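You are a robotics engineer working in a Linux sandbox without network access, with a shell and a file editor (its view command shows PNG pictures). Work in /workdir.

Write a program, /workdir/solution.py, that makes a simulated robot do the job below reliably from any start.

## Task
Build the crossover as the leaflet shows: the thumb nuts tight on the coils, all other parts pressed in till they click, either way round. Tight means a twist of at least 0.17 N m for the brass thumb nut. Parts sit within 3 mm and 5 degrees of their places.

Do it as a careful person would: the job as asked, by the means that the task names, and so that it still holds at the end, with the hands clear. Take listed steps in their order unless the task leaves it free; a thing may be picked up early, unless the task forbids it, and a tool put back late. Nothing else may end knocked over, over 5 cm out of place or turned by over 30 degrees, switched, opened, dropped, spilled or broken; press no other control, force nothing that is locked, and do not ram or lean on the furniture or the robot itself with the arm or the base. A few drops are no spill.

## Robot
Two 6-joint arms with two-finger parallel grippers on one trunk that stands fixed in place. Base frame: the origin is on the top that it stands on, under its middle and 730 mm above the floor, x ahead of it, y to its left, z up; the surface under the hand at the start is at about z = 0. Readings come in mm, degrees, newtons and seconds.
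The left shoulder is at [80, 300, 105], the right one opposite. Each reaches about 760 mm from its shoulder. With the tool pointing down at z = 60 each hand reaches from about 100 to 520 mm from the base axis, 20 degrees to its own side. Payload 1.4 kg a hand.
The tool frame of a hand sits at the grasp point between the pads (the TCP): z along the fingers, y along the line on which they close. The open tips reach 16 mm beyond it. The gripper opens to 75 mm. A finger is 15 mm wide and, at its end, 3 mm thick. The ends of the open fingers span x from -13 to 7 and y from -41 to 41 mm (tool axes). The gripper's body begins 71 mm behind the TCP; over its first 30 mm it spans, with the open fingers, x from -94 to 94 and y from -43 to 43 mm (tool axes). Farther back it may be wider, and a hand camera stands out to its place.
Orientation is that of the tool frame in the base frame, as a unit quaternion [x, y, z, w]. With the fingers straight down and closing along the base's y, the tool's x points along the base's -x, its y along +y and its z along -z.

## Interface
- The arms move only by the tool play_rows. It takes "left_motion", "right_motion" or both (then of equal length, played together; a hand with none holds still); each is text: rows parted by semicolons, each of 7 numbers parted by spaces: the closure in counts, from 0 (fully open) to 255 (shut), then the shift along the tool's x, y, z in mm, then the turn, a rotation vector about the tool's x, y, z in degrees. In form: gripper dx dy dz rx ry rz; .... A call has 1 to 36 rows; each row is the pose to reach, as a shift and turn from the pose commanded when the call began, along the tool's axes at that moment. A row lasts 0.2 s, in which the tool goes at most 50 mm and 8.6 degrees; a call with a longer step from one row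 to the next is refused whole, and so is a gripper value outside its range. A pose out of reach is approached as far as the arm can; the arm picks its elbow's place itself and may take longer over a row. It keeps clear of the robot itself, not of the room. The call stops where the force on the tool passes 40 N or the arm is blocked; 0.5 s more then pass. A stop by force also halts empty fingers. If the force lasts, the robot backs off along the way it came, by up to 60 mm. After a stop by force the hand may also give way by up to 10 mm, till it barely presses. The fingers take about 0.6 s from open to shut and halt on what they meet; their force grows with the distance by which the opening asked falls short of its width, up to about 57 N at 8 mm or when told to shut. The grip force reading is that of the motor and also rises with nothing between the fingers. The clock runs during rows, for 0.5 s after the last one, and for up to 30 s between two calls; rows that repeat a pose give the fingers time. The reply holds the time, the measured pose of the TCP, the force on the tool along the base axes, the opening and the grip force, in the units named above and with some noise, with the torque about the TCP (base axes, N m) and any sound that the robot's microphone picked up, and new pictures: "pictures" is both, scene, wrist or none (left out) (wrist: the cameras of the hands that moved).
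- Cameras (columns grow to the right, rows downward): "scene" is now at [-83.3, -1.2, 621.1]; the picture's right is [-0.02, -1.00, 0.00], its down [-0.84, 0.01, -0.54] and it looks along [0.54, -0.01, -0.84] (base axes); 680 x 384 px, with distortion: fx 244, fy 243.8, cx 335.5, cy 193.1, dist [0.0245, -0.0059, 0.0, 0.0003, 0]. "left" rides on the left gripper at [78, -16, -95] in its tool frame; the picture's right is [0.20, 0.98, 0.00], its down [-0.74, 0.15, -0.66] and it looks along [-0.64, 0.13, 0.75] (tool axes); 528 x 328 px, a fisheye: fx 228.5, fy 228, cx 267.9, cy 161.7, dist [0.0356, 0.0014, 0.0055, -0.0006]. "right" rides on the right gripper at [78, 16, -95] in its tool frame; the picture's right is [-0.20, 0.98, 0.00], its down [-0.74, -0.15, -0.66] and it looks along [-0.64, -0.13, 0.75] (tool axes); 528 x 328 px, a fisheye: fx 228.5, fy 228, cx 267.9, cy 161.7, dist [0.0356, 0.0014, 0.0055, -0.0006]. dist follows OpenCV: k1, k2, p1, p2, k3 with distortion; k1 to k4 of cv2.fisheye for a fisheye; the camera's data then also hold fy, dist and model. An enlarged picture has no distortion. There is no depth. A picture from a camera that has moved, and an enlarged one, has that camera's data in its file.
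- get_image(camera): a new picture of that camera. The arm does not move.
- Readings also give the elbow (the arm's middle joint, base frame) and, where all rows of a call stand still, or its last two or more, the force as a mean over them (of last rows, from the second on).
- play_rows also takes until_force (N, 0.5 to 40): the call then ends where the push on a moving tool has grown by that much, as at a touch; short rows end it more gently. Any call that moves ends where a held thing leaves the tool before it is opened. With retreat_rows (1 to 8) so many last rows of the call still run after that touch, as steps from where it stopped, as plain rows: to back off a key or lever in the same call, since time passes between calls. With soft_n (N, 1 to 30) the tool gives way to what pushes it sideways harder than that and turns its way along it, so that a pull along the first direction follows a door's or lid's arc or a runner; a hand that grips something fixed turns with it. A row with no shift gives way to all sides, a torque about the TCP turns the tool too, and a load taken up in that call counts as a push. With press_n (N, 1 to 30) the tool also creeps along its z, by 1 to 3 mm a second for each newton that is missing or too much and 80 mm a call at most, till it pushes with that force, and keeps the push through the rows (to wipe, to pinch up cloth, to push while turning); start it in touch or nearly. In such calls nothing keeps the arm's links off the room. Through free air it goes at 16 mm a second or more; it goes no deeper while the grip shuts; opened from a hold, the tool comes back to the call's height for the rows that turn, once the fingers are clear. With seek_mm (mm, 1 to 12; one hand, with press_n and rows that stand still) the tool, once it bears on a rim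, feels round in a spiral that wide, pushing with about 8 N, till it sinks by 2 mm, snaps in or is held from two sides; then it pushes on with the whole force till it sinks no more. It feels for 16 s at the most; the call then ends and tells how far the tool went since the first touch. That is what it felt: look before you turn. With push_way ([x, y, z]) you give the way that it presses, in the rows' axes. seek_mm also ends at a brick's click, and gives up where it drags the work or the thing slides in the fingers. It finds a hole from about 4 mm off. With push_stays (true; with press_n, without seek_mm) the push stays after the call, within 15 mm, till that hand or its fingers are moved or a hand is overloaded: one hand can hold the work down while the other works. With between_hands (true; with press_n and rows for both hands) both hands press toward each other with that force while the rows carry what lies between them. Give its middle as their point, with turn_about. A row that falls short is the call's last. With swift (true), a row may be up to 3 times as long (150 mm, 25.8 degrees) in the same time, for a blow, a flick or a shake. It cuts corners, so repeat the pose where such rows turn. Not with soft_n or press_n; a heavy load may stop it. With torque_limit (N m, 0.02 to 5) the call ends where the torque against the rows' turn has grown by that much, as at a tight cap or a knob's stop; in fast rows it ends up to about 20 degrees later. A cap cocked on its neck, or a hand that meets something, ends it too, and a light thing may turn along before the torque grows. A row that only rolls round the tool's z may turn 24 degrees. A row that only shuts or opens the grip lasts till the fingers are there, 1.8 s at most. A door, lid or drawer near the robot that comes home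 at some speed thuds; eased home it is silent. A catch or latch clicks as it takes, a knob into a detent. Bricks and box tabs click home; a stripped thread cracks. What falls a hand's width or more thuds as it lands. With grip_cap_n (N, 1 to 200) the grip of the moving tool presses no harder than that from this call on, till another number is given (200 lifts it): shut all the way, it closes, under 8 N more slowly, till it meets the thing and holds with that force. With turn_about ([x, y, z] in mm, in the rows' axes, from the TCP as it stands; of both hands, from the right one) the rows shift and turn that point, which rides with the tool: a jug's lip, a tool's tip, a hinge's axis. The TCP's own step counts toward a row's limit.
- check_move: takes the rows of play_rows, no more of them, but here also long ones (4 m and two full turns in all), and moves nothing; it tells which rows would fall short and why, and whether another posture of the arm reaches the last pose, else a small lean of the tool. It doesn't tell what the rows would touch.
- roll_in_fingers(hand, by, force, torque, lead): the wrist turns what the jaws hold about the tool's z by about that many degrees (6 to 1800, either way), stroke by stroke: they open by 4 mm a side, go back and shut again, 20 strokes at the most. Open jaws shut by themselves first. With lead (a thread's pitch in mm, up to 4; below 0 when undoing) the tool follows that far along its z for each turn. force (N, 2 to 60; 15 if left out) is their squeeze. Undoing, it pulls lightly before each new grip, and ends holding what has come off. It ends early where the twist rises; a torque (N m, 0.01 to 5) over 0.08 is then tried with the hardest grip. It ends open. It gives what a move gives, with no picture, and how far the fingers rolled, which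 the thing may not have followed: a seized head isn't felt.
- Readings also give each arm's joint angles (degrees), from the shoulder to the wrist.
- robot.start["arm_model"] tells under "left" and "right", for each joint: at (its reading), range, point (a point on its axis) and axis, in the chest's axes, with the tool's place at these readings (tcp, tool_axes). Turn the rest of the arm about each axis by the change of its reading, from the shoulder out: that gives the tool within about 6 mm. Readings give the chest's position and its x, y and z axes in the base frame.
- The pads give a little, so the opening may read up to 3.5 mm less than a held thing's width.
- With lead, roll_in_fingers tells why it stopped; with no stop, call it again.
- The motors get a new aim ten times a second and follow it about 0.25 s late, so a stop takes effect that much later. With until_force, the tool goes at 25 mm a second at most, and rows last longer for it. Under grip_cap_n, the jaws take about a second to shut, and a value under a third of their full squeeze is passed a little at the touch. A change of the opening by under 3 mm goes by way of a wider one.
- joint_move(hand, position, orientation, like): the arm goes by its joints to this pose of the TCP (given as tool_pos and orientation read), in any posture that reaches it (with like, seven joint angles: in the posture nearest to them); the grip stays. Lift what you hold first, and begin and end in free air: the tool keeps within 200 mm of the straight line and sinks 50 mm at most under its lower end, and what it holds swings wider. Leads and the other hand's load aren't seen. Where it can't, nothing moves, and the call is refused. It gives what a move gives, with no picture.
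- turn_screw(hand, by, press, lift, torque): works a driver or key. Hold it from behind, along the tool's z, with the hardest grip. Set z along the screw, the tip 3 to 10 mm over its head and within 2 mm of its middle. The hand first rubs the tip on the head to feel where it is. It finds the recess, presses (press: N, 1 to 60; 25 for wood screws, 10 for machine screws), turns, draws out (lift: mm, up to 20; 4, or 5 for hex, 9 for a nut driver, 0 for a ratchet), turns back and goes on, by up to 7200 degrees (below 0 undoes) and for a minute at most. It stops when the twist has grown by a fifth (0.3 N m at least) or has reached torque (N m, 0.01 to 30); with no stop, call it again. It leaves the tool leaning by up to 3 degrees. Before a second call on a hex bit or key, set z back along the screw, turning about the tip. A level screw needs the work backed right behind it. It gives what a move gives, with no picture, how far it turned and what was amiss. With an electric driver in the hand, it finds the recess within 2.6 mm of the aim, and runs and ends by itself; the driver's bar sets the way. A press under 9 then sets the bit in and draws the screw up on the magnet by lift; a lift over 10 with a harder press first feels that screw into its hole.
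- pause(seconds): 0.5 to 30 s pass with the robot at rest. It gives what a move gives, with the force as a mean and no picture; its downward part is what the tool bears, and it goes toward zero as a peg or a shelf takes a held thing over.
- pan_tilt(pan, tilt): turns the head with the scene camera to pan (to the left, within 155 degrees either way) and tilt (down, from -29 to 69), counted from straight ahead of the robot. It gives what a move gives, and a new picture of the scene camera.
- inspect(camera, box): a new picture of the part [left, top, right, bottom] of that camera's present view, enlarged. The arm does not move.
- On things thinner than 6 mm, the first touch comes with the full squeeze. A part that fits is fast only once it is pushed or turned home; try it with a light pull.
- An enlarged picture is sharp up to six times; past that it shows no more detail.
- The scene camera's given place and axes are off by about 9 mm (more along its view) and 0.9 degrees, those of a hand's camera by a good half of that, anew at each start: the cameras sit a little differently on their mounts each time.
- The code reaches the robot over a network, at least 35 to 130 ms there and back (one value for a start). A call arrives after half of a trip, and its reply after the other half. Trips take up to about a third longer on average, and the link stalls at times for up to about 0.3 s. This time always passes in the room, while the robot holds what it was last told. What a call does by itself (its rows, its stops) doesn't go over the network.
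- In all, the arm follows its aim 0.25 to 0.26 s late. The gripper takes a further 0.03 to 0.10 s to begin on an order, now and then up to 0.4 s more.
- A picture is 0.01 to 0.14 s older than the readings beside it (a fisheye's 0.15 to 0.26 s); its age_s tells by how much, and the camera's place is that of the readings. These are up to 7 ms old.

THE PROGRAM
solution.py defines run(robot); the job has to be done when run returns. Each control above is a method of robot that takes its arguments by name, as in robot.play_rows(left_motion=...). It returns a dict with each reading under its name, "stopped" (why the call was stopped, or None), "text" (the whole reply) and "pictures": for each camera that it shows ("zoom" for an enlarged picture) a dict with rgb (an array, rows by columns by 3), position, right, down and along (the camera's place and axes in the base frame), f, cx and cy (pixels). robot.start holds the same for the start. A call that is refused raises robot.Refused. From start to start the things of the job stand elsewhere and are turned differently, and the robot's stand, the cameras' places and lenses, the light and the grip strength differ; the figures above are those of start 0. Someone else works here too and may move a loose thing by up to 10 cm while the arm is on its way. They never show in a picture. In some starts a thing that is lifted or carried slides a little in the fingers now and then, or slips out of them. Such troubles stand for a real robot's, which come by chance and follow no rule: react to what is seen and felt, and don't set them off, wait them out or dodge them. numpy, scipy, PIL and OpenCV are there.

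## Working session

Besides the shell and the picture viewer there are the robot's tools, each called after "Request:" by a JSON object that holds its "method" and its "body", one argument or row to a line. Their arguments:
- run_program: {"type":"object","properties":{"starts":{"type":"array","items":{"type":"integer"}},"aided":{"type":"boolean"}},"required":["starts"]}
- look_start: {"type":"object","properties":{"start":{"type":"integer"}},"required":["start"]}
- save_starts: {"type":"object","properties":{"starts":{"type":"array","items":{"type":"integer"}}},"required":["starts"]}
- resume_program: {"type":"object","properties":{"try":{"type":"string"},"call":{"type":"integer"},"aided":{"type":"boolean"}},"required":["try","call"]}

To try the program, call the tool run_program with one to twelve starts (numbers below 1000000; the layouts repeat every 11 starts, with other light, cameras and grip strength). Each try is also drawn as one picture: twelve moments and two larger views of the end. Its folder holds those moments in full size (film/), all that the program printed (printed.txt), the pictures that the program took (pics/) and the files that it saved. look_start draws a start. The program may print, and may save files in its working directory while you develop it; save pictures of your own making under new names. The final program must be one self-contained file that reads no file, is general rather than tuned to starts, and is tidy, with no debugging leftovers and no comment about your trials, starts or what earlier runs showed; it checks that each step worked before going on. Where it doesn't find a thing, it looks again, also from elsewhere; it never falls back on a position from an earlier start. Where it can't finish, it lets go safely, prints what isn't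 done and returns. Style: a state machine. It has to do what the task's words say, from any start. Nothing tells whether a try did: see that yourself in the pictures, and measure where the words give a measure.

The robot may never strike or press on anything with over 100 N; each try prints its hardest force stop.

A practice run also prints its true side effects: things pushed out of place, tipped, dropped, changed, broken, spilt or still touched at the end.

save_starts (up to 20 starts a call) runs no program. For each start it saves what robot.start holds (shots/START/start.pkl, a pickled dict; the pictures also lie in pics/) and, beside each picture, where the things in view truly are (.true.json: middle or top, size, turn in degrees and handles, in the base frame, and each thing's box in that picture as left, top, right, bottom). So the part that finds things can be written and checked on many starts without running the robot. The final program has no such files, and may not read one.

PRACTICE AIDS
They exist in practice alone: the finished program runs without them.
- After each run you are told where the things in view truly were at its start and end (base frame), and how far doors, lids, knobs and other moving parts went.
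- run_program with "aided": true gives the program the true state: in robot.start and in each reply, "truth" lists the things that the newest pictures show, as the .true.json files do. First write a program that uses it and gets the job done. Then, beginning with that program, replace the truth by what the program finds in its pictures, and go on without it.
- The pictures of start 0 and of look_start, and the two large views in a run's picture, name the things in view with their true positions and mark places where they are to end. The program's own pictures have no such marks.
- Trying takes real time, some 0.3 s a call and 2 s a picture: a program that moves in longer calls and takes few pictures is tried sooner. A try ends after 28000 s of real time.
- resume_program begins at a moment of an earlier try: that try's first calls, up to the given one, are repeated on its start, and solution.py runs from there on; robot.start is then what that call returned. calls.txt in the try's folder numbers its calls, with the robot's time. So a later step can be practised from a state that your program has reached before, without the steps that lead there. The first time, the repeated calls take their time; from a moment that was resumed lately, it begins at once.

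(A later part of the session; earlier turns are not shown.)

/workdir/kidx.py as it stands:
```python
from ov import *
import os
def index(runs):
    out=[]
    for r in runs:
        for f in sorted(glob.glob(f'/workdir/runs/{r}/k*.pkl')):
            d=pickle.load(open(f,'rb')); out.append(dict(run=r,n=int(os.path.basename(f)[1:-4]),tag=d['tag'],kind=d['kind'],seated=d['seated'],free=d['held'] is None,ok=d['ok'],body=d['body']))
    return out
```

```bash
cd /workdir; sed -n 283,326p src/j_job.py; cat src/h_planner.py
```

```text
        move, place = self.plan(part, 1.5 * looks)
        if move is None or looks > 5:
            raise Trouble(f"there is no grasp for the {part.kind.name}")
        self.move, self.place = move, place
        change = difference(raised(move.tool, Planner.LIFT), above, above[:3, 3])
        return self.grasp if move.arm is arm and moved < 15 and norm(change[3:]) < 32 else self.look

    def grasp(self):
        """Take the part, and see how it lies in the fingers before it leaves the ground."""
        arm, move, part = self.arm, self.move, self.part
        self.failed_grasps.append(move.tool)
        arm.closure = arm.closure_for(move.opening)
        if norm(turn_vector(inverse(arm.goal) @ move.tool)) > 6:
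            arm.glide(raised(move.tool, Planner.LIFT))
        arm.settle(raised(move.tool, part.kind.bound + 4), 1.5)
        arm.settle(move.tool, 1.2, 60)
        arm.grip(0)
        self.check_grip(arm, move.width)
        self.held = inverse(move.tool) @ part.pose
        self.held[[0, 2], 3] = apply(inverse(arm.tool), part.position)[[0, 2]]
        self.sight_held(arm.look(part.position, part.kind.bound + 9), part.position[2])
        arm.glide(raised(arm.goal, Planner.LIFT))
        self.check_grip(arm, move.width)
        return self.carry if move.final else self.set_down

    def set_down(self):
        """Leave the part on the mat for a new grasp."""
        arm, move, part = self.arm, self.move, self.part
        self.travel(arm, shift(z=Planner.LIFT - 10) @ move.target @ inverse(self.held), move.width)
        self.check_grip(arm, move.width)
        self.sight_held(arm.look(move.target[:3, 3] + (Planner.LIFT - 10) * Z, part.kind.bound + 12))
        self.put(move.target)
        self.failed_grasps.pop()
        if self.count("regrasps") > 5:
            raise Trouble(f"the {part.kind.name} does not come to lie as it should")
        return self.choose

    def put(self, target):
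        """Lower the held part on to the mat and let go of it."""
        arm, tool = self.arm, target @ inverse(self.held)
        arm.settle(shift(z=6) @ tool, 2.0)
        arm.glide(shift(z=-0.5) @ tool, 25, free=False)
        arm.grip(self.move.width + Planner.WIDE)
        self.held = None


# ----------------------------------------------------------------------------
# Planning grasps. A part that no single grasp takes from where it lies to its
# place is put down on the mat on the way, turned as needed, for a new grasp.
# ----------------------------------------------------------------------------

@dataclass
class Move:
    """One carry: who grasps the part how, and the pose that it is taken to."""
    arm: Arm
    tool: np.ndarray
    width: float
    opening: float
    target: np.ndarray
    final: bool
    cost: float


class Planner:
    PITCH_STEP = 7.5
    PITCHES = np.arange(-180, 180, PITCH_STEP)
    DEPTHS = np.array([4.5, 3, 1.5, 0, -2])  # of the fingertips beyond the part's middle
    DEPTH_COSTS = np.array([0, 0.1, 0.25, 0.5, 1.5])
    TIPPING_COSTS = {0: 0.0, 1: 0.8, -1: 0.8, 2: 2.5, -2: 2.5}  # for letting go so many pitch steps off level
    REGRASP_COST = 5.0
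    WIDE, NARROW = 15.0, 6.0  # what the fingers open beyond a part's width to take it and to leave it
    SQUEEZES = [(WIDE, 2.0, 0.0), (9.0, 1.0, 3.0), (6.0, -1.5, 12.0)]  # spare opening, least clearance, cost
    LIFT = 50.0
    SPOTS = [(x, y) for x, ys in ((-126, (-55, 20, -130, 100, -210)), (-40, (230, -230)), (60, (230, -230)),
                                  (126, (-55, 40, -150)), (-100, (300, -300))) for y in ys]

    def __init__(self, arms, room):
        self.arms, self.room = arms, room

    @classmethod
    @functools.cache
    def grasps(cls, kind):
        """The widths across which a part can be held, and tool poses in its frame by width, pitch and depth."""
        middle = shift(z=kind.handle)
        frames = [(kind.size[1], middle), (kind.size[0], middle @ spin(z=90)), (kind.size[2], spin(x=90))]
        widths, frames = zip(*frames[::1 + kind.round])
        return widths, np.array([[[frame @ spin(y=180 + pitch) @ shift(z=depth - TIP) for depth in cls.DEPTHS]
                                  for pitch in cls.PITCHES] for frame in frames])

    def rate(self, arm, tools, opening, lift, exact=False, least=2.0, spare=6.0):
        """The cost of having the hand at each of these poses and lifting it from there; infinite where it can't.

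        Exact work asks for an upright hand and a steep view. least is the clearance that the hand needs,
        spare the angle that its joints must keep from their limits.
        """
        costs = np.full(tools.shape[:-2], np.inf)
        sight = -tools[..., 2, :3] @ arm.calibration.mount[:3, 2]
        chosen = (tools[..., 2, 2] < -0.6) & (sight > (0.42 if exact else 0.12))
        if not chosen.any():
            return costs
        tools = tools[chosen]
        margin = np.minimum(arm.margin(tools), arm.margin(shift(z=lift) @ tools))
        wrists = (tools @ (-40, 0, -140, 1))[:, :2]
        for other in self.arms:
            if other is not arm:
                margin[norm(wrists - other.calibration.tool(other.PARK)[:2, 3]) < 205] = -1
        tight, roomy = np.full((2, len(tools)), -np.inf)
        reachable = margin > spare
        tight[reachable], roomy[reachable] = self.room.clearance(tools[reachable], arm.points(opening))
        tilt, slant, lean = np.degrees([np.arccos(np.minimum(-tools[:, 2, 2], 1)), np.arccos(np.minimum(sight[chosen], 1)),
                                        np.arcsin(np.clip(tools[:, 2, 1], -1, 1))])
        cost = ((tilt / (19 if exact else 32)) ** 2 + (np.maximum(slant - 48, 0) / 16) ** 2 + (lean / 20) ** 2
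                + (np.maximum(14 - margin, 0) / 10) ** 2 + np.clip(4 - tight, 0, 2) / 3 + np.clip(3 - roomy, 0, 9) / 6)
        costs[chosen] = np.where(tight >= least, cost, np.inf)
        return costs

    def options(self, kind, matrix, spare, lift, exact=False, least=2.0, stay=0.0):
        """For a part at a pose, the best tool pose and its cost by arm, closing axis, pitch and depth.

        stay weighs how far the arm would have to go from where it is.
        """
        widths, grasps = self.grasps(kind)
        tools = matrix @ kind.symmetries[:, None, None, None] @ grasps
        costs = np.array([np.stack([self.rate(arm, tools[:, axis], width + spare, lift, exact, least)
                                    for axis, width in enumerate(widths)], 1) for arm in self.arms])
        if stay:
            for arm, cost in zip(self.arms, costs):
                finite = np.isfinite(cost)
                way = np.abs(arm.calibration.joints(tools[finite], rounds=0) - arm.joints).max(-1)
                cost[finite] += stay * np.minimum(np.nan_to_num(way, nan=180) / 30, 1 + 0.5 * arm.parked)
        best = costs.argmin(1)
        return tools[(best, *np.indices(best.shape)[1:])], costs.min(1)

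    def spots(self, kind, others):
        """Spots on the mat with room for a part."""
        return [spot for spot in self.SPOTS
                if all(norm(other.position[:2] - spot) > kind.bound + other.kind.bound + 12 for other in others)]

    def plan(self, part, places, others, stay, failures=()):
        """The next move that takes a part towards one of these places, and that place."""
        kind = part.kind
        tools, takings = map(np.array, zip(*(self.options(kind, part.pose, spare, self.LIFT, least=least, stay=stay)
                                             for spare, least, _ in self.SQUEEZES)))
        takings += np.reshape(self.SQUEEZES, (-1, 1, 1, 1, 1, 3))[..., 2]
        for failed in failures:
            takings += 3 * (np.abs(tools - failed)[..., :3, :3].max((-1, -2)) < 0.3)
        holding = self.DEPTH_COSTS + 1.2 * np.arange(takings.shape[2])[:, None, None]
        taking = takings.min(0) + holding
        goals = np.array([self.options(kind, place.pose, self.NARROW, place.hover, True)[1] for place in places])
        finishing = goals.min(0)
        onward, rests = finishing, []
        if (taking + finishing).min() > self.REGRASP_COST:
            rests = [shift(*spot, MAT_TOP + kind.below(rest)) @ rest
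                     for spot in self.spots(kind, others)[:9] for rest in kind.rests(30)]
            level = np.array([self.options(kind, rest, self.WIDE, self.LIFT)[1] for rest in rests])
            leaving = np.array([np.roll(level, -steps, axis=3) + cost for steps, cost in self.TIPPING_COSTS.items()])
            for _ in range(3):
                ahead = (level + holding + onward).reshape(len(rests), -1).min(1)
                detours = leaving + self.REGRASP_COST + ahead[:, None, None, None, None]
                onward = np.minimum(finishing, detours.min((0, 1)))
        total = taking + onward
        grasp = np.unravel_index(total.argmin(), total.shape)
        if not np.isfinite(total[grasp]):
            return None, None
        arm, axis, pitch, depth = grasp
        place = places[goals[(slice(None), *grasp)].argmin()]
        squeeze, width = takings[(slice(None), *grasp)].argmin(), self.grasps(kind)[0][axis]
        move = Move(self.arms[arm], tools[(squeeze, *grasp)], width, width + self.SQUEEZES[squeeze][0],
                    place.pose, True, total[grasp])
        if onward[grasp] < finishing[grasp]:
            tipping, rest = np.unravel_index(detours[(..., *grasp)].argmin(), detours.shape[:2])
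            pitch = (pitch + list(self.TIPPING_COSTS)[tipping]) % len(self.PITCHES)
            tool = self.options(kind, rests[rest], self.WIDE, self.LIFT)[0][arm, axis, pitch, depth]
            target = tool @ inverse(move.tool) @ part.pose
            move.target, move.final = shift(z=MAT_TOP + kind.below(target) - target[2, 3]) @ target, False
        return move, place

    def stroke(self, place, opening):
        """The arm and the tool poses for the longest clockwise stroke round a nut's axis."""
        turns = np.array([spin(z=-angle) for angle in np.arange(0, 720, self.PITCH_STEP)])
        best, found = -np.inf, (None, None)
        for arm, pitch in itertools.product(self.arms, np.flatnonzero(np.abs(self.PITCHES) < 25)):
            tools = place.pose @ turns @ self.grasps(place.kind)[1][0, pitch, 0]
            costs = self.rate(arm, tools, opening, place.hover, True)
            runs, count = ndimage.label(np.isfinite(costs))
            for run in (np.flatnonzero(runs == number + 1) for number in range(count)):
                merit = len(run) - 3 * costs[run].mean() - 2 * arm.parked
                if 8 < len(run) <= len(turns) / 2 and merit > best:
                    best, found = merit, (arm, tools[run])
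        return found
```

```bash
cd /workdir; cat src/c_things.py src/e_finding.py
```

```text
# ----------------------------------------------------------------------------
# The kit. The board's frame lies in the middle of its top: x away from the
# robot, y to the left. A part's frame lies in its middle, z up.
# ----------------------------------------------------------------------------

PALETTE = {
    "mat": (113, 117, 125), "wood": (134, 113, 90), "board": (36, 80, 54), "white": (200, 195, 188),
    "black": (37, 36, 36), "brass": (120, 92, 40), "copper": (124, 64, 30), "green": (71, 136, 75),
    "orange": (200, 106, 40), "yellow": (161, 131, 33), "blue": (46, 71, 128), "red": (135, 43, 38),
    "trace": (52, 112, 72), "steel": (140, 141, 142), "finger": (50, 49, 51), "bore": (62, 56, 46),
}
MATERIALS = list(PALETTE)
METALS = ("brass", "copper", "steel")


def colour_of(rgb):
    """Log brightness and two coordinates of hue, which count for more since shade leaves them alone."""
    basis = np.array([[1 / 3, 1 / 3, 1 / 3], [3 ** 0.5, 0, -3 ** 0.5], [-1, 2, -1]], np.float32)
    return np.log(np.asarray(rgb, np.float32) + 10) @ basis.T


COLOURS = colour_of(list(PALETTE.values()))

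BOARD_SIZE, MAT_SIZE = (160, 310), (330, 740)
LEVELS = BOARD_TOP, MAT_TOP, TABLE_TOP = 0.0, -11.1, -22.1
WORK_LOW, WORK_HIGH = np.array([-290, -420]), np.array([290, 400])
TABLE_SIDES = (-420, 384)
STUDS = {"large coil": (40, 85), "medium coil": (40, 8), "small coil": (40, -60)}
COILS = {"large coil": (29, 30), "medium coil": (24, 26), "small coil": (19, 22)}
RINGS = {"yellow": (-37, 95), "blue": (-37, 47), "red": (-37, 3), "black": (-37, -36)}
CANS = {"yellow": (17, 45), "blue": (14.5, 40), "red": (12, 35), "black": (10.5, 30)}
CLIPS = [(-40, -72), (-40, -105)]
TERMINALS = [(0, 139), (0, -139)]
FUSE_HOLDER = (48, -112)
STUD_END, RING_HEIGHT, WALL_HEIGHT = 11.0, 8.0, 6.0


def board_solids():
    solids = [box("board", BOARD_SIZE, -1.6, 0), box("wood", BOARD_SIZE, MAT_TOP, -1.6)]
    solids += [box("trace", (4.8, 240), 0, 0.03, (x, 0)) for x in (1.7, -68.2)]
    solids += [Drum("steel", 2.7, 0, 0.8, (72 * a, 147 * b)) for a in (-1, 1) for b in (-1, 1)]
    for name, (x, y) in STUDS.items():
        radius, height = COILS[name]
        solids += [Drum("brass", 3.1, height, height + STUD_END, (x, y)),
                   Drum("board", 3.0, 0, height, (x, y)),
                   Drum("white", radius + 1.5, 0, 0.06, (x - 0.25, y), radius - 0.2),
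                   box("trace", (36, 4.8), 0, 0.03, (21, y))]
    for colour, (x, y) in RINGS.items():
        radius = CANS[colour][0] + 0.35
        solids += [Drum("white", radius + 4, 0, RING_HEIGHT, (x, y), radius),
                   Drum(colour, radius, 0, 0.1, (x, y)), box("trace", (70, 4.8), 0, 0.03, (-33, y))]
    for (x, y), side in itertools.product(CLIPS, (-1, 1)):
        solids += [box("brass", (30, 2.4), 0, WALL_HEIGHT, (x, y + 7.65 * side)),
                   box("brass", (2.4, 8), 0, WALL_HEIGHT, (x + 25.6 * side, y))]
    sockets = [(*at, 36.9, 16.9) for at in TERMINALS] + [(*FUSE_HOLDER, 10.9, 28.9)]
    for (x, y, length, width), side in itertools.product(sockets, (-1, 1)):
        solids += [box("black", (length + 4, 2), 0, WALL_HEIGHT, (x, y + side * (width / 2 + 1))),
                   box("black", (2, width), 0, WALL_HEIGHT, (x + side * (length / 2 + 1), y))]
    return solids


def mat_solids():
    """The mat on its panel, with the cradle that holds the board."""
    length, width = np.array(MAT_SIZE) / 2

    def outline(inset, heights):
        corner = [(20 * np.cos(a) - 20 - inset, 20 * np.sin(a) - 20 - inset) for a in np.radians([0, 45, 90])]
        return [(a * (length + x), b * (width + y), z)
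                for x, y in corner for a in (-1, 1) for b in (-1, 1) for z in heights]

    solids = [Hull("mat", outline(1.5, (MAT_TOP - 1, MAT_TOP))), Hull("wood", outline(0, (TABLE_TOP, MAT_TOP - 0.5)))]
    for side in (-1, 1):
        solids += [box("black", (6, 124), MAT_TOP, MAT_TOP + 8, (84 * side, 0)),
                   box("black", (64, 6), MAT_TOP, MAT_TOP + 8, (0, 159 * side))]
    return solids


def table_solids():
    """The table over a dark floor."""
    right, left = TABLE_SIDES
    return [box("wood", (1200, left - right), TABLE_TOP - 20, TABLE_TOP, (100, (left + right) / 2)),
            box("black", (20000, 20000), -760, -750)]


def leaflet_solids():
    """A slanted card with its props. Its frame lies in the middle of its foot."""
    return [Hull("white", [(x, y, z) for y in (-211, 211) for x, z in ((0, 0), (0, 8), (146, 264), (146, 0))])]


def coil_solids(radius, height):
    top = height / 2
    return [Drum("white", radius, top - 1.5, top, bore=3.5), Drum("white", radius, -top, 1.5 - top, bore=3.5),
            Drum("copper", radius - 1.4, 1.5 - top, top - 1.5), Drum("bore", 3.5, 0.1 - top, top - 0.1)]


def nut_solids():
    return [Drum("brass", 12.15, -1.4, 9.1, bore=3.3), Drum("brass", 6.3, -6.8, -1.4),
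            Drum("brass", 8.85, -9.5, -6.8, bore=3.3), Drum("bore", 3.3, -9.4, 9.0)]


def can_solids(colour, radius, height):
    top = height / 2
    return [barrel(colour, radius + 0.35, -top, top - 0.35, 0.55), Drum("steel", 0.47 * radius, top + 0.1, top + 0.2)]


def resistor_solids():
    return [box("white", (38.6, 12), -8.5, 8.5, bevel=1.1),
            *(box("steel", (4.7, 12), -8.5, 8.5, (x, 0), 1.0) for x in (-21.65, 21.65))]


def terminal_solids():
    return [box("green", (36, 16), -10, 10, bevel=1.0),
            *(Drum("steel", 2.5, 10, 11.3, (x, 0)) for x in (-13.5, -4.5, 4.5, 13.5))]


def fuse_solids():
    return [box("orange", (27.4, 9.4), -5.1, 11, bevel=0.95), box("steel", (28, 10), -11, -5.1, bevel=0.9)]


@dataclass(eq=False)
class Kind:
    """A kind of part. A reversible one may go in upside down; handle is the height at which it is held."""
    name: str
    size: tuple
    solids: list
    reversible: bool = False
    handle: float = 0.0

    def __post_init__(self):
        self.round = self.size[0] == self.size[1]
        self.spins = np.array([spin(z=angle) for angle in range(0, 360, 15 if self.round else 180)])
        self.symmetries = np.concatenate([self.spins, self.spins @ spin(x=180)][:1 + self.reversible])
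        self.points = np.vstack([solid.points for solid in self.solids])
        self.bound = norm(self.points).max()
        self.colours = sorted({MATERIALS.index(solid.material) for solid in self.solids
                               if solid.material not in ("steel", "bore")})

    def rests(self, step):
        """The orientations in which it can lie on level ground, the upright ones first."""
        bases = [(np.eye(4), True), (spin(x=90), False)]
        bases += [] if self.reversible else [(spin(x=180), True)]
        bases += [] if self.round else [(spin(y=90), False)]
        for base, axis_up in bases:
            period = step if axis_up and self.round else 180 if axis_up or self.reversible else 360
            for angle in range(0, period, step):
                yield spin(z=angle) @ base

    def tilt(self, orientation):
        """How far it is from upright."""
        tilt = angle_between(orientation[:3, 2], Z)
        return min(tilt, 180 - tilt) if self.reversible else tilt

    def twin(self, matrix, model):
        """Of the poses that look the same, the one nearest to a model."""
        if self.reversible and matrix[:3, 2] @ model[:3, 2] < 0:
            matrix = matrix @ spin(x=180)
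        relative = matrix[:3, :3].T @ model[:3, :3]
        angle = np.degrees(np.arctan2(relative[1, 0] - relative[0, 1], relative[0, 0] + relative[1, 1]))
        return matrix @ spin(z=angle if self.round else 180 * round(angle / 180))

    def below(self, orientation):
        """How far it reaches below its middle."""
        return -(self.points @ orientation[2, :3]).min()

    def levelled(self, matrix, ground):
        """The pose that it falls into on level ground."""
        axes = np.vstack([matrix[:3, :3].T, -matrix[:3, :3].T])
        up = axes[axes[:, 2].argmax()]
        if self.round and abs(matrix[2, 2]) < 0.7:
            up = unit(Z - matrix[2, 2] * matrix[:3, 2])
        rotation = align(up, Z) @ matrix[:3, :3]
        return pose(rotation, (*matrix[:2, 3], ground + self.below(rotation)))


@dataclass(eq=False)
class Place:
    """Where a part is to end, and how far it slides in to get there."""
    kind: Kind
    at: tuple
    floor: float
    depth: float
    fixing: str
    heading: float = 0.0

    @property
    def pose(self):
        return shift(*self.at, self.floor + self.kind.size[2] / 2) @ spin(z=self.heading)

    @property
    def hover(self):
        """How far above its place a part is carried."""
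        return self.depth + 14

    @property
    def push(self):
        """The force in newtons with which a part may land on the rim without turning in the fingers."""
        return min(160 / self.kind.size[0], 7) if self.fixing == "click" else 1.5


def kit_places():
    """The places in the leaflet's order."""
    nut = Kind("thumb nut", (25, 25, 19), nut_solids(), handle=4.0)
    resistor = Kind("resistor", (48, 12, 17), resistor_solids(), reversible=True)
    terminal = Kind("terminal block", (36, 16, 20), terminal_solids())
    fuse = Kind("fuse", (28, 10, 22), fuse_solids())
    places = [Place(Kind(name, (2 * radius, 2 * radius, height), coil_solids(radius, height), True),
                    STUDS[name], 0, height + STUD_END, "loose") for name, (radius, height) in COILS.items()]
    places += [Place(nut, STUDS[name], height, STUD_END, "thread") for name, (_, height) in COILS.items()]
    places += [Place(resistor, at, 0, WALL_HEIGHT, "click") for at in CLIPS]
    places += [Place(terminal, at, 0, WALL_HEIGHT, "click") for at in TERMINALS]
    places += [Place(fuse, FUSE_HOLDER, 0, WALL_HEIGHT, "click", 90)]
    for colour, (radius, height) in reversed(CANS.items()):
        can = Kind(f"{colour} capacitor", (2 * radius, 2 * radius, height), can_solids(colour, radius, height))
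        places.append(Place(can, RINGS[colour], 0, RING_HEIGHT, "click"))
    return places


def ground_level(point):
    """Height of the board, the mat or the table under a point."""
    for size, level in ((BOARD_SIZE, BOARD_TOP), (MAT_SIZE, MAT_TOP)):
        if (np.abs(point[:2]) < np.array(size) / 2).all():
            return level
    return TABLE_TOP


def uphill(point, radius):
    """The way towards a step in the ground near a point; zero if there is none."""
    ways = [turn((0, 0, angle)) @ X for angle in range(0, 360, 30)]
    rise = sum(ground_level(point + radius * way) * way for way in ways)
    return unit(rise) if norm(rise) > 1 else np.zeros(3)


BOARD, MAT, TABLE, LEAFLET = board_solids(), mat_solids(), table_solids(), leaflet_solids()
GROUND, PLACES = MAT + TABLE, kit_places()
KINDS = list(dict.fromkeys(place.kind for place in PLACES))


# ----------------------------------------------------------------------------
# Finding parts: colours tell where to look, outlines what lies there and how.
# ----------------------------------------------------------------------------

class Part(Body):
    """A part at a pose, with measures of how well a picture bears that out."""

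    def __init__(self, kind, matrix, score=0.0, support=0.0, colour=0.0):
        super().__init__(kind.solids, matrix)
        self.kind, self.score, self.support, self.colour = kind, score, support, colour

    @property
    def position(self):
        return self.pose[:3, 3]

    @property
    def quality(self):
        return self.support + 0.5 * self.colour

    @property
    def convincing(self):
        return self.support > 0.5 and self.colour > 0.15


def colour_costs(colours):
    """How unlike each material the colours are, allowing for glare and for light off the wood."""
    glossy = colour_of(np.hypot(list(PALETTE.values()), 100))
    tinted = COLOURS + np.outer(np.isin(MATERIALS, ("white", "black", "steel")), (-0.3, 0.3, 0))
    shade = np.where(np.isin(MATERIALS, METALS), 0.7, 0.42)
    costs = []
    for looks, penalty in ((COLOURS, 0.0), (glossy, 2.5), (tinted, 1.0)):
        saturations = norm(looks[:, 1:])
        along = colours[:, 1:] @ unit(looks[:, 1:]).T
        across = (colours[:, 1:] ** 2).sum(1, keepdims=True) - along ** 2
        costs.append(((along - saturations) / (0.1 + 0.18 * saturations)) ** 2 + penalty
                     + across / (0.1 + 0.03 * saturations) ** 2 + ((colours[:, :1] - looks[:, 0]) / shade) ** 2)
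    return np.min(costs, axis=0)


def pixel_grid(low, high, step):
    return np.stack(np.meshgrid(np.arange(low[0], high[0], step), np.arange(low[1], high[1], step)), -1)


def near(view, bodies, point, radius):
    """The bodies, cut down to the solids that can show around a point."""
    way = unit(point - view.eye)
    spread = radius / norm(point - view.eye)
    chosen = []
    for body in bodies:
        ways = apply(body.pose, [solid.centre for solid in body.solids]) - view.eye
        bounds = np.array([solid.bound for solid in body.solids])
        keep = norm(np.cross(ways, way)) < bounds + spread * (norm(ways) + bounds)
        if keep.any():
            chosen.append(Body(list(itertools.compress(body.solids, keep)), body.pose))
    return chosen


class Finder:
    """Looks for loose parts in one view, given the bodies that are known to be there.

    doubt is how far the ground may lie above or below its expected height.
    """

    def __init__(self, view, known, around, doubt):
        self.view, self.known, self.doubt = view, list(known), doubt
        self.cell = 2.0 * view.scale(around)
        self.grid = pixel_grid((0, 0), view.size, self.cell)
        rays = view.rays(self.grid).reshape(-1, 3)
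        depth, _, expected, _ = cast(self.known, view.eye, rays)
        points = view.eye + rays * np.minimum(depth, 1e4)[:, None]
        self.expected = expected.reshape(self.grid.shape[:2])
        view.light = np.zeros(3, np.float32)
        colours = view.sample(self.grid, 0.3 * self.cell).reshape(-1, 3)
        plain = (np.isin(expected, [MATERIALS.index(name) for name in ("mat", "wood", "board")])
                 & (np.abs(points[:, :2]) < np.array(MAT_SIZE) / 2 + (60, 0)).all(1))
        if plain.sum() > 50:
            view.light = np.median(colours[plain] - COLOURS[expected[plain]], axis=0).astype(np.float32)
        likeness = np.exp(-0.5 * colour_costs(colours - view.light))
        likeness[:, MATERIALS.index("trace"):] = 0
        likeness /= likeness.sum(1, keepdims=True) + 1e-3
        likeness[np.arange(len(expected)), expected] = 0
        self.likeness = likeness.reshape(*self.grid.shape[:2], -1).astype(np.float32)

    def spots(self, kind):
        """Points on the table at which the kind's colours gather, the strongest first."""
        size = min(kind.size) / 2.0
        likeness = self.likeness[..., kind.colours].sum(-1)
        heap = cv2.GaussianBlur(likeness, (0, 0), 0.4 * size) - cv2.GaussianBlur(likeness, (0, 0), 0.6 * kind.bound)
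        peaks = (heap == ndimage.maximum_filter(heap, int(kind.bound * 0.8) | 1)) & (heap > 0.08)
        rays = self.view.rays(self.grid[peaks][np.argsort(-heap[peaks])])
        rays = rays[rays[:, 2] < -0.15]
        points = self.view.eye + rays * ((MAT_TOP + kind.size[2] / 2 - self.view.eye[2]) / rays[:, 2:])
        return points[((points[:, :2] > WORK_LOW) & (points[:, :2] < WORK_HIGH)).all(1)]

    def find_all(self, kinds):
        """A part for each entry of a list of kinds, as far as they show; the clear cases are settled first."""
        found = []
        for least, tries in ((1.0, 1), (0.8, 8)):
            missing = Counter(kinds) - Counter(part.kind for part in found)
            for kind in sorted(missing, key=lambda kind: -np.prod(kind.size)):
                found += self.find(kind, missing[kind], self.spots(kind)[:missing[kind] + tries], least)
        return found

    def find(self, kind, count, spots, least=0.8):
        """Up to so many parts of a kind."""
        found = []
        for spot in spots:
            if sum(part.quality > 1.05 for part in found) >= count:
                break
            if all(norm((spot - part.position)[:2]) > 0.7 * kind.bound for part in found):
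                part = self.recognise(kind, spot)
                if part and part.convincing and part.quality > least and all(
                        other.distance(part.position) > 2 for other in self.known + found if isinstance(other, Part)):
                    found.append(part)
        found = sorted(found, key=lambda part: -part.score)[:count]
        for part in found:
            self.claim(part)
        return found

    def claim(self, part):
        """Count the part as known from now on."""
        self.known.append(part)
        rays = self.view.rays(self.grid).reshape(-1, 3)
        covered = (cast([part], self.view.eye, rays)[1] == 0).reshape(self.grid.shape[:2])
        self.likeness[ndimage.binary_dilation(covered)] = 0

    def recognise(self, kind, spot):
        """The pose that best explains the picture around a spot."""
        view, scale = self.view, self.view.scale(spot)
        others = near(view, self.known, spot, 2 * kind.bound)
        rests = list(kind.rests(20))
        rise = uphill(spot, kind.bound + 14)
        if rise.any():
            rests += [spin(*(lean * np.cross(rise, Z))) @ rest
                      for rest in rests if kind.tilt(rest) < 1 for lean in (12, 24)]
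        guesses = []
        for rest in rests:
            guess = self.lay(kind, pose(rest[:3, :3], spot), 0)
            edges = visible_edges(view, Body(kind.solids, guess), others, 0.16 * kind.bound * scale)
            if len(edges.points) >= 10:
                pixels, merit = best_shift(view, edges, 0.36 * kind.bound * scale, 0.07 * kind.bound * scale)
                guesses.append((merit, self.lay(kind, guess, pixels)))
        tried = []
        for _, guess in sorted(guesses, key=lambda guess: -guess[0]):
            ups = [kind.twin(other, guess)[:3, 2] for other in tried]
            if len(tried) < 5 and all(angle_between(up, guess[:3, 2]) > (8 if abs(up[2]) > 0.5 else 50) for up in ups):
                tried.append(guess)
        parts = [part for guess in tried for part in self.refine(kind, guess, others)]
        return max(parts, key=lambda part: part.score * (1.05 if kind.tilt(part.pose) < 30 else 1.0), default=None)

    def lay(self, kind, matrix, pixels):
        """The pose moved by so many pixels and put down on the ground there."""
        leaning = 5 < kind.tilt(matrix) < 45
        for level in LEVELS:
            laid = self.view.slide(matrix, pixels, level + kind.below(matrix))
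            lowest = apply(laid, kind.points[(kind.points @ laid[2, :3]).argmin()])
            if ground_level(lowest if leaning else laid[:3, 3]) >= level:
                break
        return laid

    def settle(self, kind, matrix, others):
        """The pose moved along the line of sight to the nearest touch with the ground."""
        ray = unit(matrix[:3, 3] - self.view.eye)
        moves = np.arange(-20, 20.1, 0.25)
        points = apply(matrix, kind.points) + moves[:, None, None] * ray
        gaps = np.min([body.distance(points).min(1) for body in others], axis=0)
        touches = moves[:-1][(gaps[:-1] > 0) & (gaps[1:] <= 0)]
        return shift(*(ray * min(touches, key=abs, default=0))) @ matrix

    def refine(self, kind, guess, others):
        """Fits of a part as it would lie flat on each level of the ground or, where that is uneven, lean."""
        view, scale = self.view, self.view.scale(guess[:3, 3])
        steps, spacing = np.maximum(scale * np.array([0.9, 0.55, 0.3]), 0.8), 0.08 * kind.bound * scale

        def fit(start, sway, steps):
            prior = information((8, 8, self.doubt), (sway, sway, 20))
            return fit_pose(view, Body(kind.solids, start), others, prior, steps, spacing)

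        parts, flat = [], np.abs(guess[2, :3]).max() > 0.999
        for level in LEVELS if flat else ():
            laid = view.slide(guess, 0, level + kind.below(guess))
            if level in (ground_level(laid[:3, 3] + 3 * way) for way in (X, -X, Y, -Y)):
                parts.append(self.judge(kind, fit(laid, 0.1, steps), others))
                parts[-1].score *= 1.06
        if not parts or uphill(guess[:3, 3], kind.bound + 3).any() or ground_level(guess[:3, 3]) == BOARD_TOP:
            leaning = self.settle(kind, fit(guess, 8, steps[:2]).pose, others)
            parts.append(self.judge(kind, fit(leaning, 8, steps[1:]), others))
        return parts

    def judge(self, kind, fit, others):
        """Weigh the colours that a fitted part covers and the edges that it meets."""
        view, scale = self.view, self.view.scale(fit.pose[:3, 3])
        corners = view.project(apply(fit.pose, kind.points))
        step = 0.06 * kind.bound * scale
        grid = pixel_grid(corners.min(0), corners.max(0), step).reshape(-1, 2)
        grid = grid[view.inside(grid)]
        rays = view.rays(grid)
        depth, _, material, _ = cast([Body(kind.solids, fit.pose)], view.eye, rays)
        behind, _, ground, _ = cast(others, view.eye, rays)
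        seen = (depth < behind + 3) & (material >= 0)
        coloured = np.isin(material[seen], kind.colours)
        if coloured.sum() < 20:
            return Part(kind, fit.pose)
        costs = colour_costs(view.sample(grid[seen][None], 0.3 * step)[0])
        index = np.arange(seen.sum())
        agreement = np.clip((np.minimum(costs[index, ground[seen]], 10) - costs[index, material[seen]]) / 5, -1, 1)
        score = agreement.sum() * (step / scale) ** 2 + 6 * fit.evidence / scale
        return Part(kind, fit.pose, score, fit.support, agreement[coloured].mean())
```

```bash
cd /workdir; cat crops.py devtail.py rebuild.py lg.sh edit.py
```

```text
from kidx import *
def crop(run,n,size=380,r=None,raw=True):
    d=load_k(run,n); k=KN[d['kind']]; b=d['B'].pose if d['B'] else None; v=d['view']
    if b is None: im=cv2.resize(np.ascontiguousarray(v.rgb[:,:,::-1]),(size,size))
    else:
        r=r or k.bound+4; z=size/(2*r*v.scale(b[:3,3])); im=cv2.resize(overlay(run,n,z,r,raw),(size,size))
    cv2.putText(im,run[-8:],(3,size-6),0,.5,(255,255,255),1); return im
if __name__=='__main__':
    cols=int(sys.argv[1]); size=int(sys.argv[2]); ims=[]
    for a in sys.argv[3:]:
        if 'start' in a: run=a
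        else: ims.append(crop(run,int(a.rstrip('o')),size,raw=not a.endswith('o')))
    mont(ims,cols,'/workdir/v/m.png')


# ---- development only ----
import os, pickle, time, traceback
np.set_printoptions(precision=2, suppress=True, linewidth=220)
_f=open('log.txt','w'); _T=[]; _S=dict(n=0,t=0.0,t0=time.time(),calls=0,truth={})
START=int(os.getcwd().split('start')[-1]) if 'start' in os.getcwd() else -1
def log(*a): print(*a,file=_f,flush=True)
def clock(job): return f"t={_S['t']:.0f} real={time.time()-_S['t0']:.0f} call={_S['calls']}"
def track(arm,reply):
    _T.append(dict(hand=arm.hand,t=reply['time_s'],cmd=arm.kinematics.solve(arm.command),q=arm.joints,aim=arm.aim,sag=arm.sag,force=reply[arm.hand+'_ft_force'],moment=arm.moment,w=arm.opening,state=_S.get('state'),call=_S['calls'],tool=arm.tool,goal=arm.goal))
    odd={k:v for k,v in reply.items() if (k in('stopped','heard') and v) or 'reach' in k or 'short' in k}
    if odd: log('    !',odd)
    if VERBOSE: log('     mv',arm.hand,'err',(arm.tool-arm.goal)[:3,3],'dq',arm.joints-arm.aim,'F',reply[arm.hand+'_ft_force'],'w',arm.opening)
def keep(tag,view,body,others,ok):
    _S['n']+=1; im=np.ascontiguousarray(view.rgb[:,:,::-1]).copy()
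    pickle.dump(dict(tag=tag,call=_S['calls'],f=view.f,middle=view.middle,pose=view.pose,body=body and body.pose,ok=ok,others=[(getattr(getattr(o,'kind',None),'name',len(o.solids)),o.pose) for o in others],**_S['info']()),open(f"k{_S['n']:03d}.pkl",'wb'))
    cv2.imwrite(f"k{_S['n']:03d}_raw.png",im)
    _f.seek(_f.tell()-1); log('  #%d'%_S['n'])
def seated(job):
    if SEATED and job.held is not None:
        _S['seated']=True; h=job.held; r=job.arm.calibration.residual
        try: job.sight_place(job.place.pose[2,3]+job.rest())
        except Trouble as e: log(e)
        log('  SEATED',job.part.kind.name,'held error',(job.arm.tool@h-job.arm.tool@job.held)[:3,3],'off',(job.arm.tool@job.held-job.move.target)[:2,3]); job.held=h; job.arm.calibration.residual=r; _S['seated']=False
class Spy:
    def __init__(s,robot): s._r=robot; s.start=robot.start; s.Refused=robot.Refused
    def __getattr__(s,name):
        def call(**k):
            r=getattr(s._r,name)(**k); _S['calls']+=1; _S['t']=r.get('time_s',_S['t'])
            if r.get('truth'): _S['truth']=r['truth']
            return r
        return call
def run(robot):
    job=Job(Spy(robot))
    _S['info']=lambda: dict(kind=job.part and job.part.kind.name,held=job.held,arms=[(a.hand,a.calibration.mount,a.opening,a.parked) for a in job.arms],target=job.move and job.move.target,rest=job.place and job.rest(),seated=_S.get('seated'),truth=_S['truth'],parts=[(p.kind.name,p.pose) for p in job.others()])
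    try:
        setup(job); job.run()
    except Exception:
        log(traceback.format_exc()); raise
    finally:
        log('END',clock(job)); pickle.dump(_T,open('track.pkl','wb')); pickle.dump([(a.hand,a.calibration.samples,a.calibration.values,a.calibration.base,a.calibration.mount) for a in job.arms],open('calib.pkl','wb'))
VERBOSE=False; SEATED=False
def setup(job): pass
def only(job,names):
    """work on these places alone, but know all parts"""
    keepers=[p for i,p in enumerate(PLACES) if i in names]; fa=Finder.find_all
    Job.todo=property(lambda s:[p for p in keepers if p not in s.fitted])
    Finder.find_all=lambda s,kinds: fa(s,[p.kind for p in PLACES if p not in job.fitted])
from kidx import *
import lib2
lib2.log=lambda *a:None; lib2.keep=lambda *a:None
class FR:
    def __init__(s,K): s.start=pickle.load(open(f'/workdir/shots/{K%11}/start.pkl','rb')); s.Refused=KeyError
def rebuild(run,n,leaf=(205,0)):
    K=int(run.split('start')[1]); job=Job(FR(K)); C=pickle.load(open(f'/workdir/runs/{run}/calib.pkl','rb'))
    for a,(h,s,v,b,m) in zip(job.arms,C):
        c=a.calibration; c.samples,c.values,c.base,c.mount=s,v,b,m; J,P,_=map(np.array,zip(*s)); c.usual_bend=c._bend(J,P,v).mean(0); a.joints=a.PARK.copy(); a.parked=True
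    L=[l for l in open(f'/workdir/runs/{run}/log.txt') if 'leaflet' in l][0]; st=np.array(L[L.index('[')+1:L.index(']')].split(),float)
    job.fixed.append(Body(LEAFLET,motion(st))); job.room=Room(job.fixed); job.planner=Planner(job.arms,job.room)
    d=load_k(run,n); job.loose=[Part(KN[k],p) for k,p in d['parts']]; job.room.furnish(job.loose); job.held=d['held']
    return job,d
#!/bin/bash
# lg.sh run [extra grep -v patterns]
r=$1; shift
sed -n '/\[choose\]/,$p' /workdir/runs/$r/log.txt | grep -v -e travel -e register -e found -e overview -e "^\[" -e "  near" -e "  held" -e "stroke True" -e "  carry [0-9]" "$@" | sed -e 's/  */ /g' | cut -c1-170
def sub(f,a,b):
    f='/workdir/src/'+f; s=open(f).read(); assert s.count(a)==1,(f,a,s.count(a)); open(f,'w').write(s.replace(a,b))
def between(f,a,b,new):
    f='/workdir/src/'+f; s=open(f).read(); assert s.count(a)==1,(a,s.count(a)); i=s.index(a); j=s.index(b,i); open(f,'w').write(s[:i]+new+s[j:])
```

```bash
cd /workdir; export OMP_NUM_THREADS=1; python crops.py 3 600 025_start6 99 128 157 89 025_start8 99 025_start10 117 129 132
```

```text
(no output)
```

View /workdir/v/m.png

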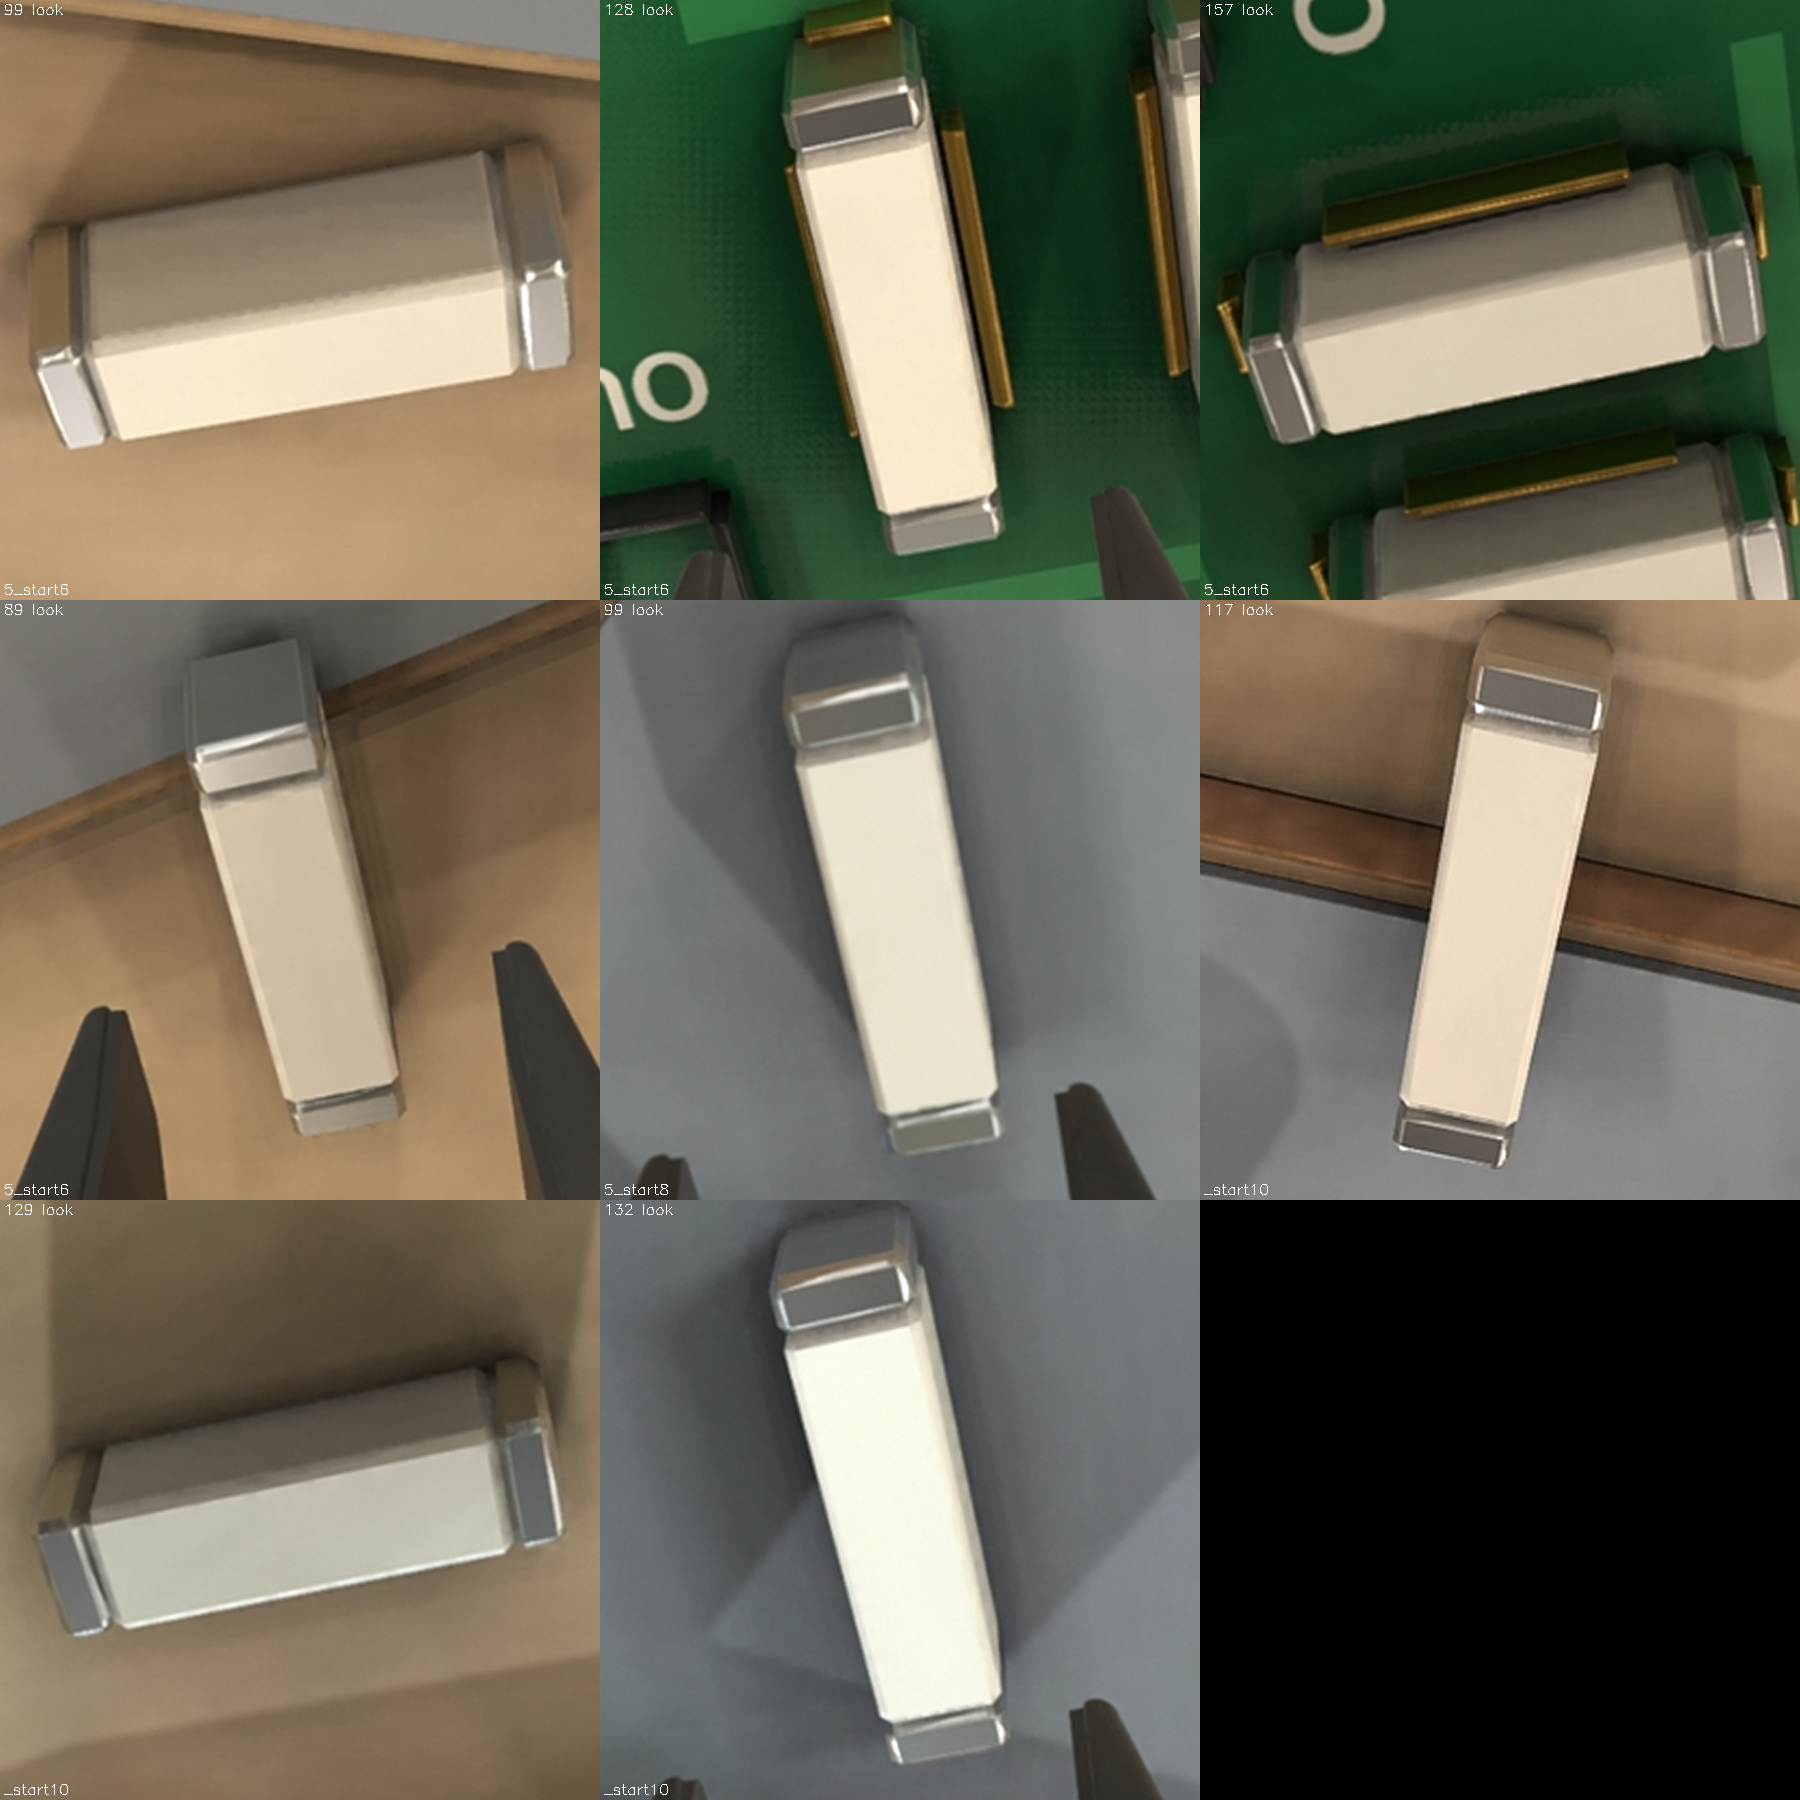

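```bash
cd /workdir; ./lg.sh 025_start6 -e stroke -e snug -e "size cue" | sed -n '/plan resistor/,$p' | head -90
```

```text
 plan resistor [ 191. -237. -14. 0. -0. 111.] right 48 63.0 [ 184. -239. 3. 4. -22. 21.] cost 7.7 True [-40. -72. 8. 0. 0. 0.]
 plan resistor [-178. -80. -6. -17. -2. 167.] right 12 27.0 [-181. -80. 10. -17. -2. 167.] cost 1.8 True [ -40. -105. 8. 0. 0. 0.]
 seen 0.96 0.84 [-0.85 -0.3 0.97] tilt 18.9
 plan resistor [-179. -80. -5. -27. -5. 167.] right 12 27.0 [-182. -81. 11. -17. -6. 169.] cost 2.3 True [-40. -72. 8. 0. 0. 0.]
 facing 0.7386354130045039
 offset [-1.6 1.37] height 22.8
 offset [0.41 0.81] height 12.2
 entered -0.1 aim [0. 0.] offset [0.52 0.86] False
 depth -1.0 -0.4 offset [0.63 0.74]
 MISS [1.03 0.69]
 ! {'heard': 'snap'}
 entered -5.3 aim [-0.25 0. ] offset [-0.66 0.09] True
 eased 1.1 offset [-0.79 0.37]
 home [ 0.01 0.05 0.22 0.01 0.04 -0. ] True
 plan resistor [ 191. -237. -14. 0. -0. 111.] right 48 63.0 [ 184. -239. 3. 4. -22. 21.] cost 7.5 True [ -40. -105. 8. 0. 0. 0.]
 seen 0.89 0.56 [-1.57 -1.22 -1.75] tilt 0.1
 plan resistor [ 189. -238. -15. -0. -0. 110.] right 48 63.0 [ 183. -241. 1. 4. -22. 20.] cost 8.1 True [ -40. -105. 8. 0. 0. 0.]
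 facing 1.7136586926454422
 offset [-0.01 -0.45] height 17.1
 offset [ 0.24 -0.96] height 13.5
 entered -6.7 aim [0. 0.] offset [-0.79 0.06] False
 depth 6.3 6.2 offset [-0.63 -0.14]
 pressed 14 -1.6 offset [-0.99 -1.45] False
 pressed 22 -2.7 offset [-2.2 -2.67] False
 pressed 30 -8.2 offset [-5.07 -5.03] False
 eased 0.5 offset [-0.06 0.69]
 home [-0.4 0.04 0.1 0.01 -0.01 0.02] False
 entered -6.7 aim [0. 0.] offset [-0.1 -0.64] False
 depth 6.2 6.2 offset [-0.28 0.02]
 pressed 14 -2.1 offset [-1.18 -1.91] False
 pressed 22 -2.7 offset [-2.07 -2.9 ] False
 pressed 30 -8.4 offset [-4.53 -5.5 ] False
 eased 0.6 offset [-0. 0.74]
 home [-0.18 0.02 -0.04 0.02 -0.01 0.01] False
 entered -6.7 aim [0. 0.] offset [-0.32 -0.3 ] False
 depth 6.3 6.3 offset [-0.47 0.2 ]
 pressed 14 -1.7 offset [-1.18 -0.98] False
 pressed 22 -3.0 offset [-1.88 -1.85] False
 pressed 30 -8.6 offset [-4.6 -4.86] False
 eased 0.4 offset [-0.45 1.64]
 home [-0.45 0.05 -0.24 0.02 0.01 0. ] False
 entered -6.8 aim [0. 0.] offset [-0.1 -0.97] False
 depth 6.0 6.1 offset [0.09 0.13]
 pressed 14 -1.4 offset [-0.59 -1.39] False
 pressed 22 -2.6 offset [-1.94 -2.69] False
 pressed 30 -8.2 offset [-4.36 -5.48] False
 eased 0.7 offset [-0.16 0.63]
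 home [-0.56 0.06 -0.26 0.02 0.03 -0.01] False
TROUBLE the resistor does not go home
 plan resistor [ -41. -105. 9. -0. -0. -1.] right 12 27.0 [ -41. -105. 25. -0. -0. -1.] cost 1.9 True [ -40. -105. 8. 0. 0. 0.]
 seen 0.89 0.95 [-0.48 -0.2 0.79] tilt 0.1
 plan resistor [ -41. -105. 9. -0. 0. -1.] right 12 27.0 [ -41. -105. 25. -0. 0. -1.] cost 1.8 True [ -40. -105. 8. 0. 0. 0.]
 facing 0.4536581272870964
 offset [1.44 0.22] height 20.7
 offset [ 0.12 -0.07] height 13.6
 entered -6.1 aim [0. 0.] offset [-0.19 0.07] False
 depth 6.7 5.6 offset [-0.79 0. ]
 pressed 14 -0.7 offset [-0.79 -0.59] False
 pressed 22 -1.0 offset [ 0.22 -0.11] False
 pressed 30 -3.5 offset [-0.82 -0.99] False
 eased 1.3 offset [-0.65 0.77]
 home [-0.02 -0.11 -0.93 0.01 0.03 -0.02] False
 entered -8.7 aim [0. 0.] offset [ 0.8 -0.8] False
 depth 6.9 7.8 offset [0.65 0.04]
 pressed 14 -2.8 offset [ 1.45 -0.43] False
 pressed 22 -3.8 offset [ 1.2 -0.66] False
 pressed 30 -5.5 offset [ 0.41 -1.04] False
 eased -1.0 offset [0.98 0.87]
 home [ 0.04 0.26 -1.02 0.02 0.03 -0.03] False
 entered -7.4 aim [0. 0.] offset [1.03 0.46] False
 depth 6.3 7.3 offset [0.73 0.2 ]
 pressed 14 -3.0 offset [ 0.4 -1.24] False
 pressed 22 -3.7 offset [ 1. -1.22] False
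 pressed 30 -5.7 offset [-0. -2.19] False
 eased -0.9 offset [-0.05 0.09]
 home [ 0.02 0.14 -1.02 0.02 0.03 0. ] False
 entered -7.3 aim [0. 0.] offset [ 0.35 -0.3 ] False
 depth 6.7 7.0 offset [ 0.2 -0.08]
 pressed 14 -2.7 offset [ 0.33 -0.52] False
 pressed 22 -3.8 offset [ 0.54 -0.88] False
 pressed 30 -4.8 offset [ 0.66 -1.12] False
 eased -0.8 offset [-0.26 0.01]
 home [ 0.04 0.25 -1.01 0.02 0.03 -0. ] False
TROUBLE the resistor does not go home
 plan resistor [ -44. -104. 14. -1. 1. -1.] right 48 63.0 [ -43. -105. 30. 5. -4. 89.] cost 3.2 True [ -40. -105. 8. 0. 0. 0.]
 seen 0.96 0.92 [ 2.55 -0.34 -4.22] tilt 0.1
 plan resistor [ -41. -104. 10. 0. 0. -0.] right 48 63.0 [ -41. -104. 26. 0. -0. 90.] cost 2.9 True [ -40. -105. 8. 0. 0. 0.]
 facing 1.0358920543273498
 offset [ 0.55 -0.11] height 20.2
 offset [-0.23 -1.37] height 11.8
```

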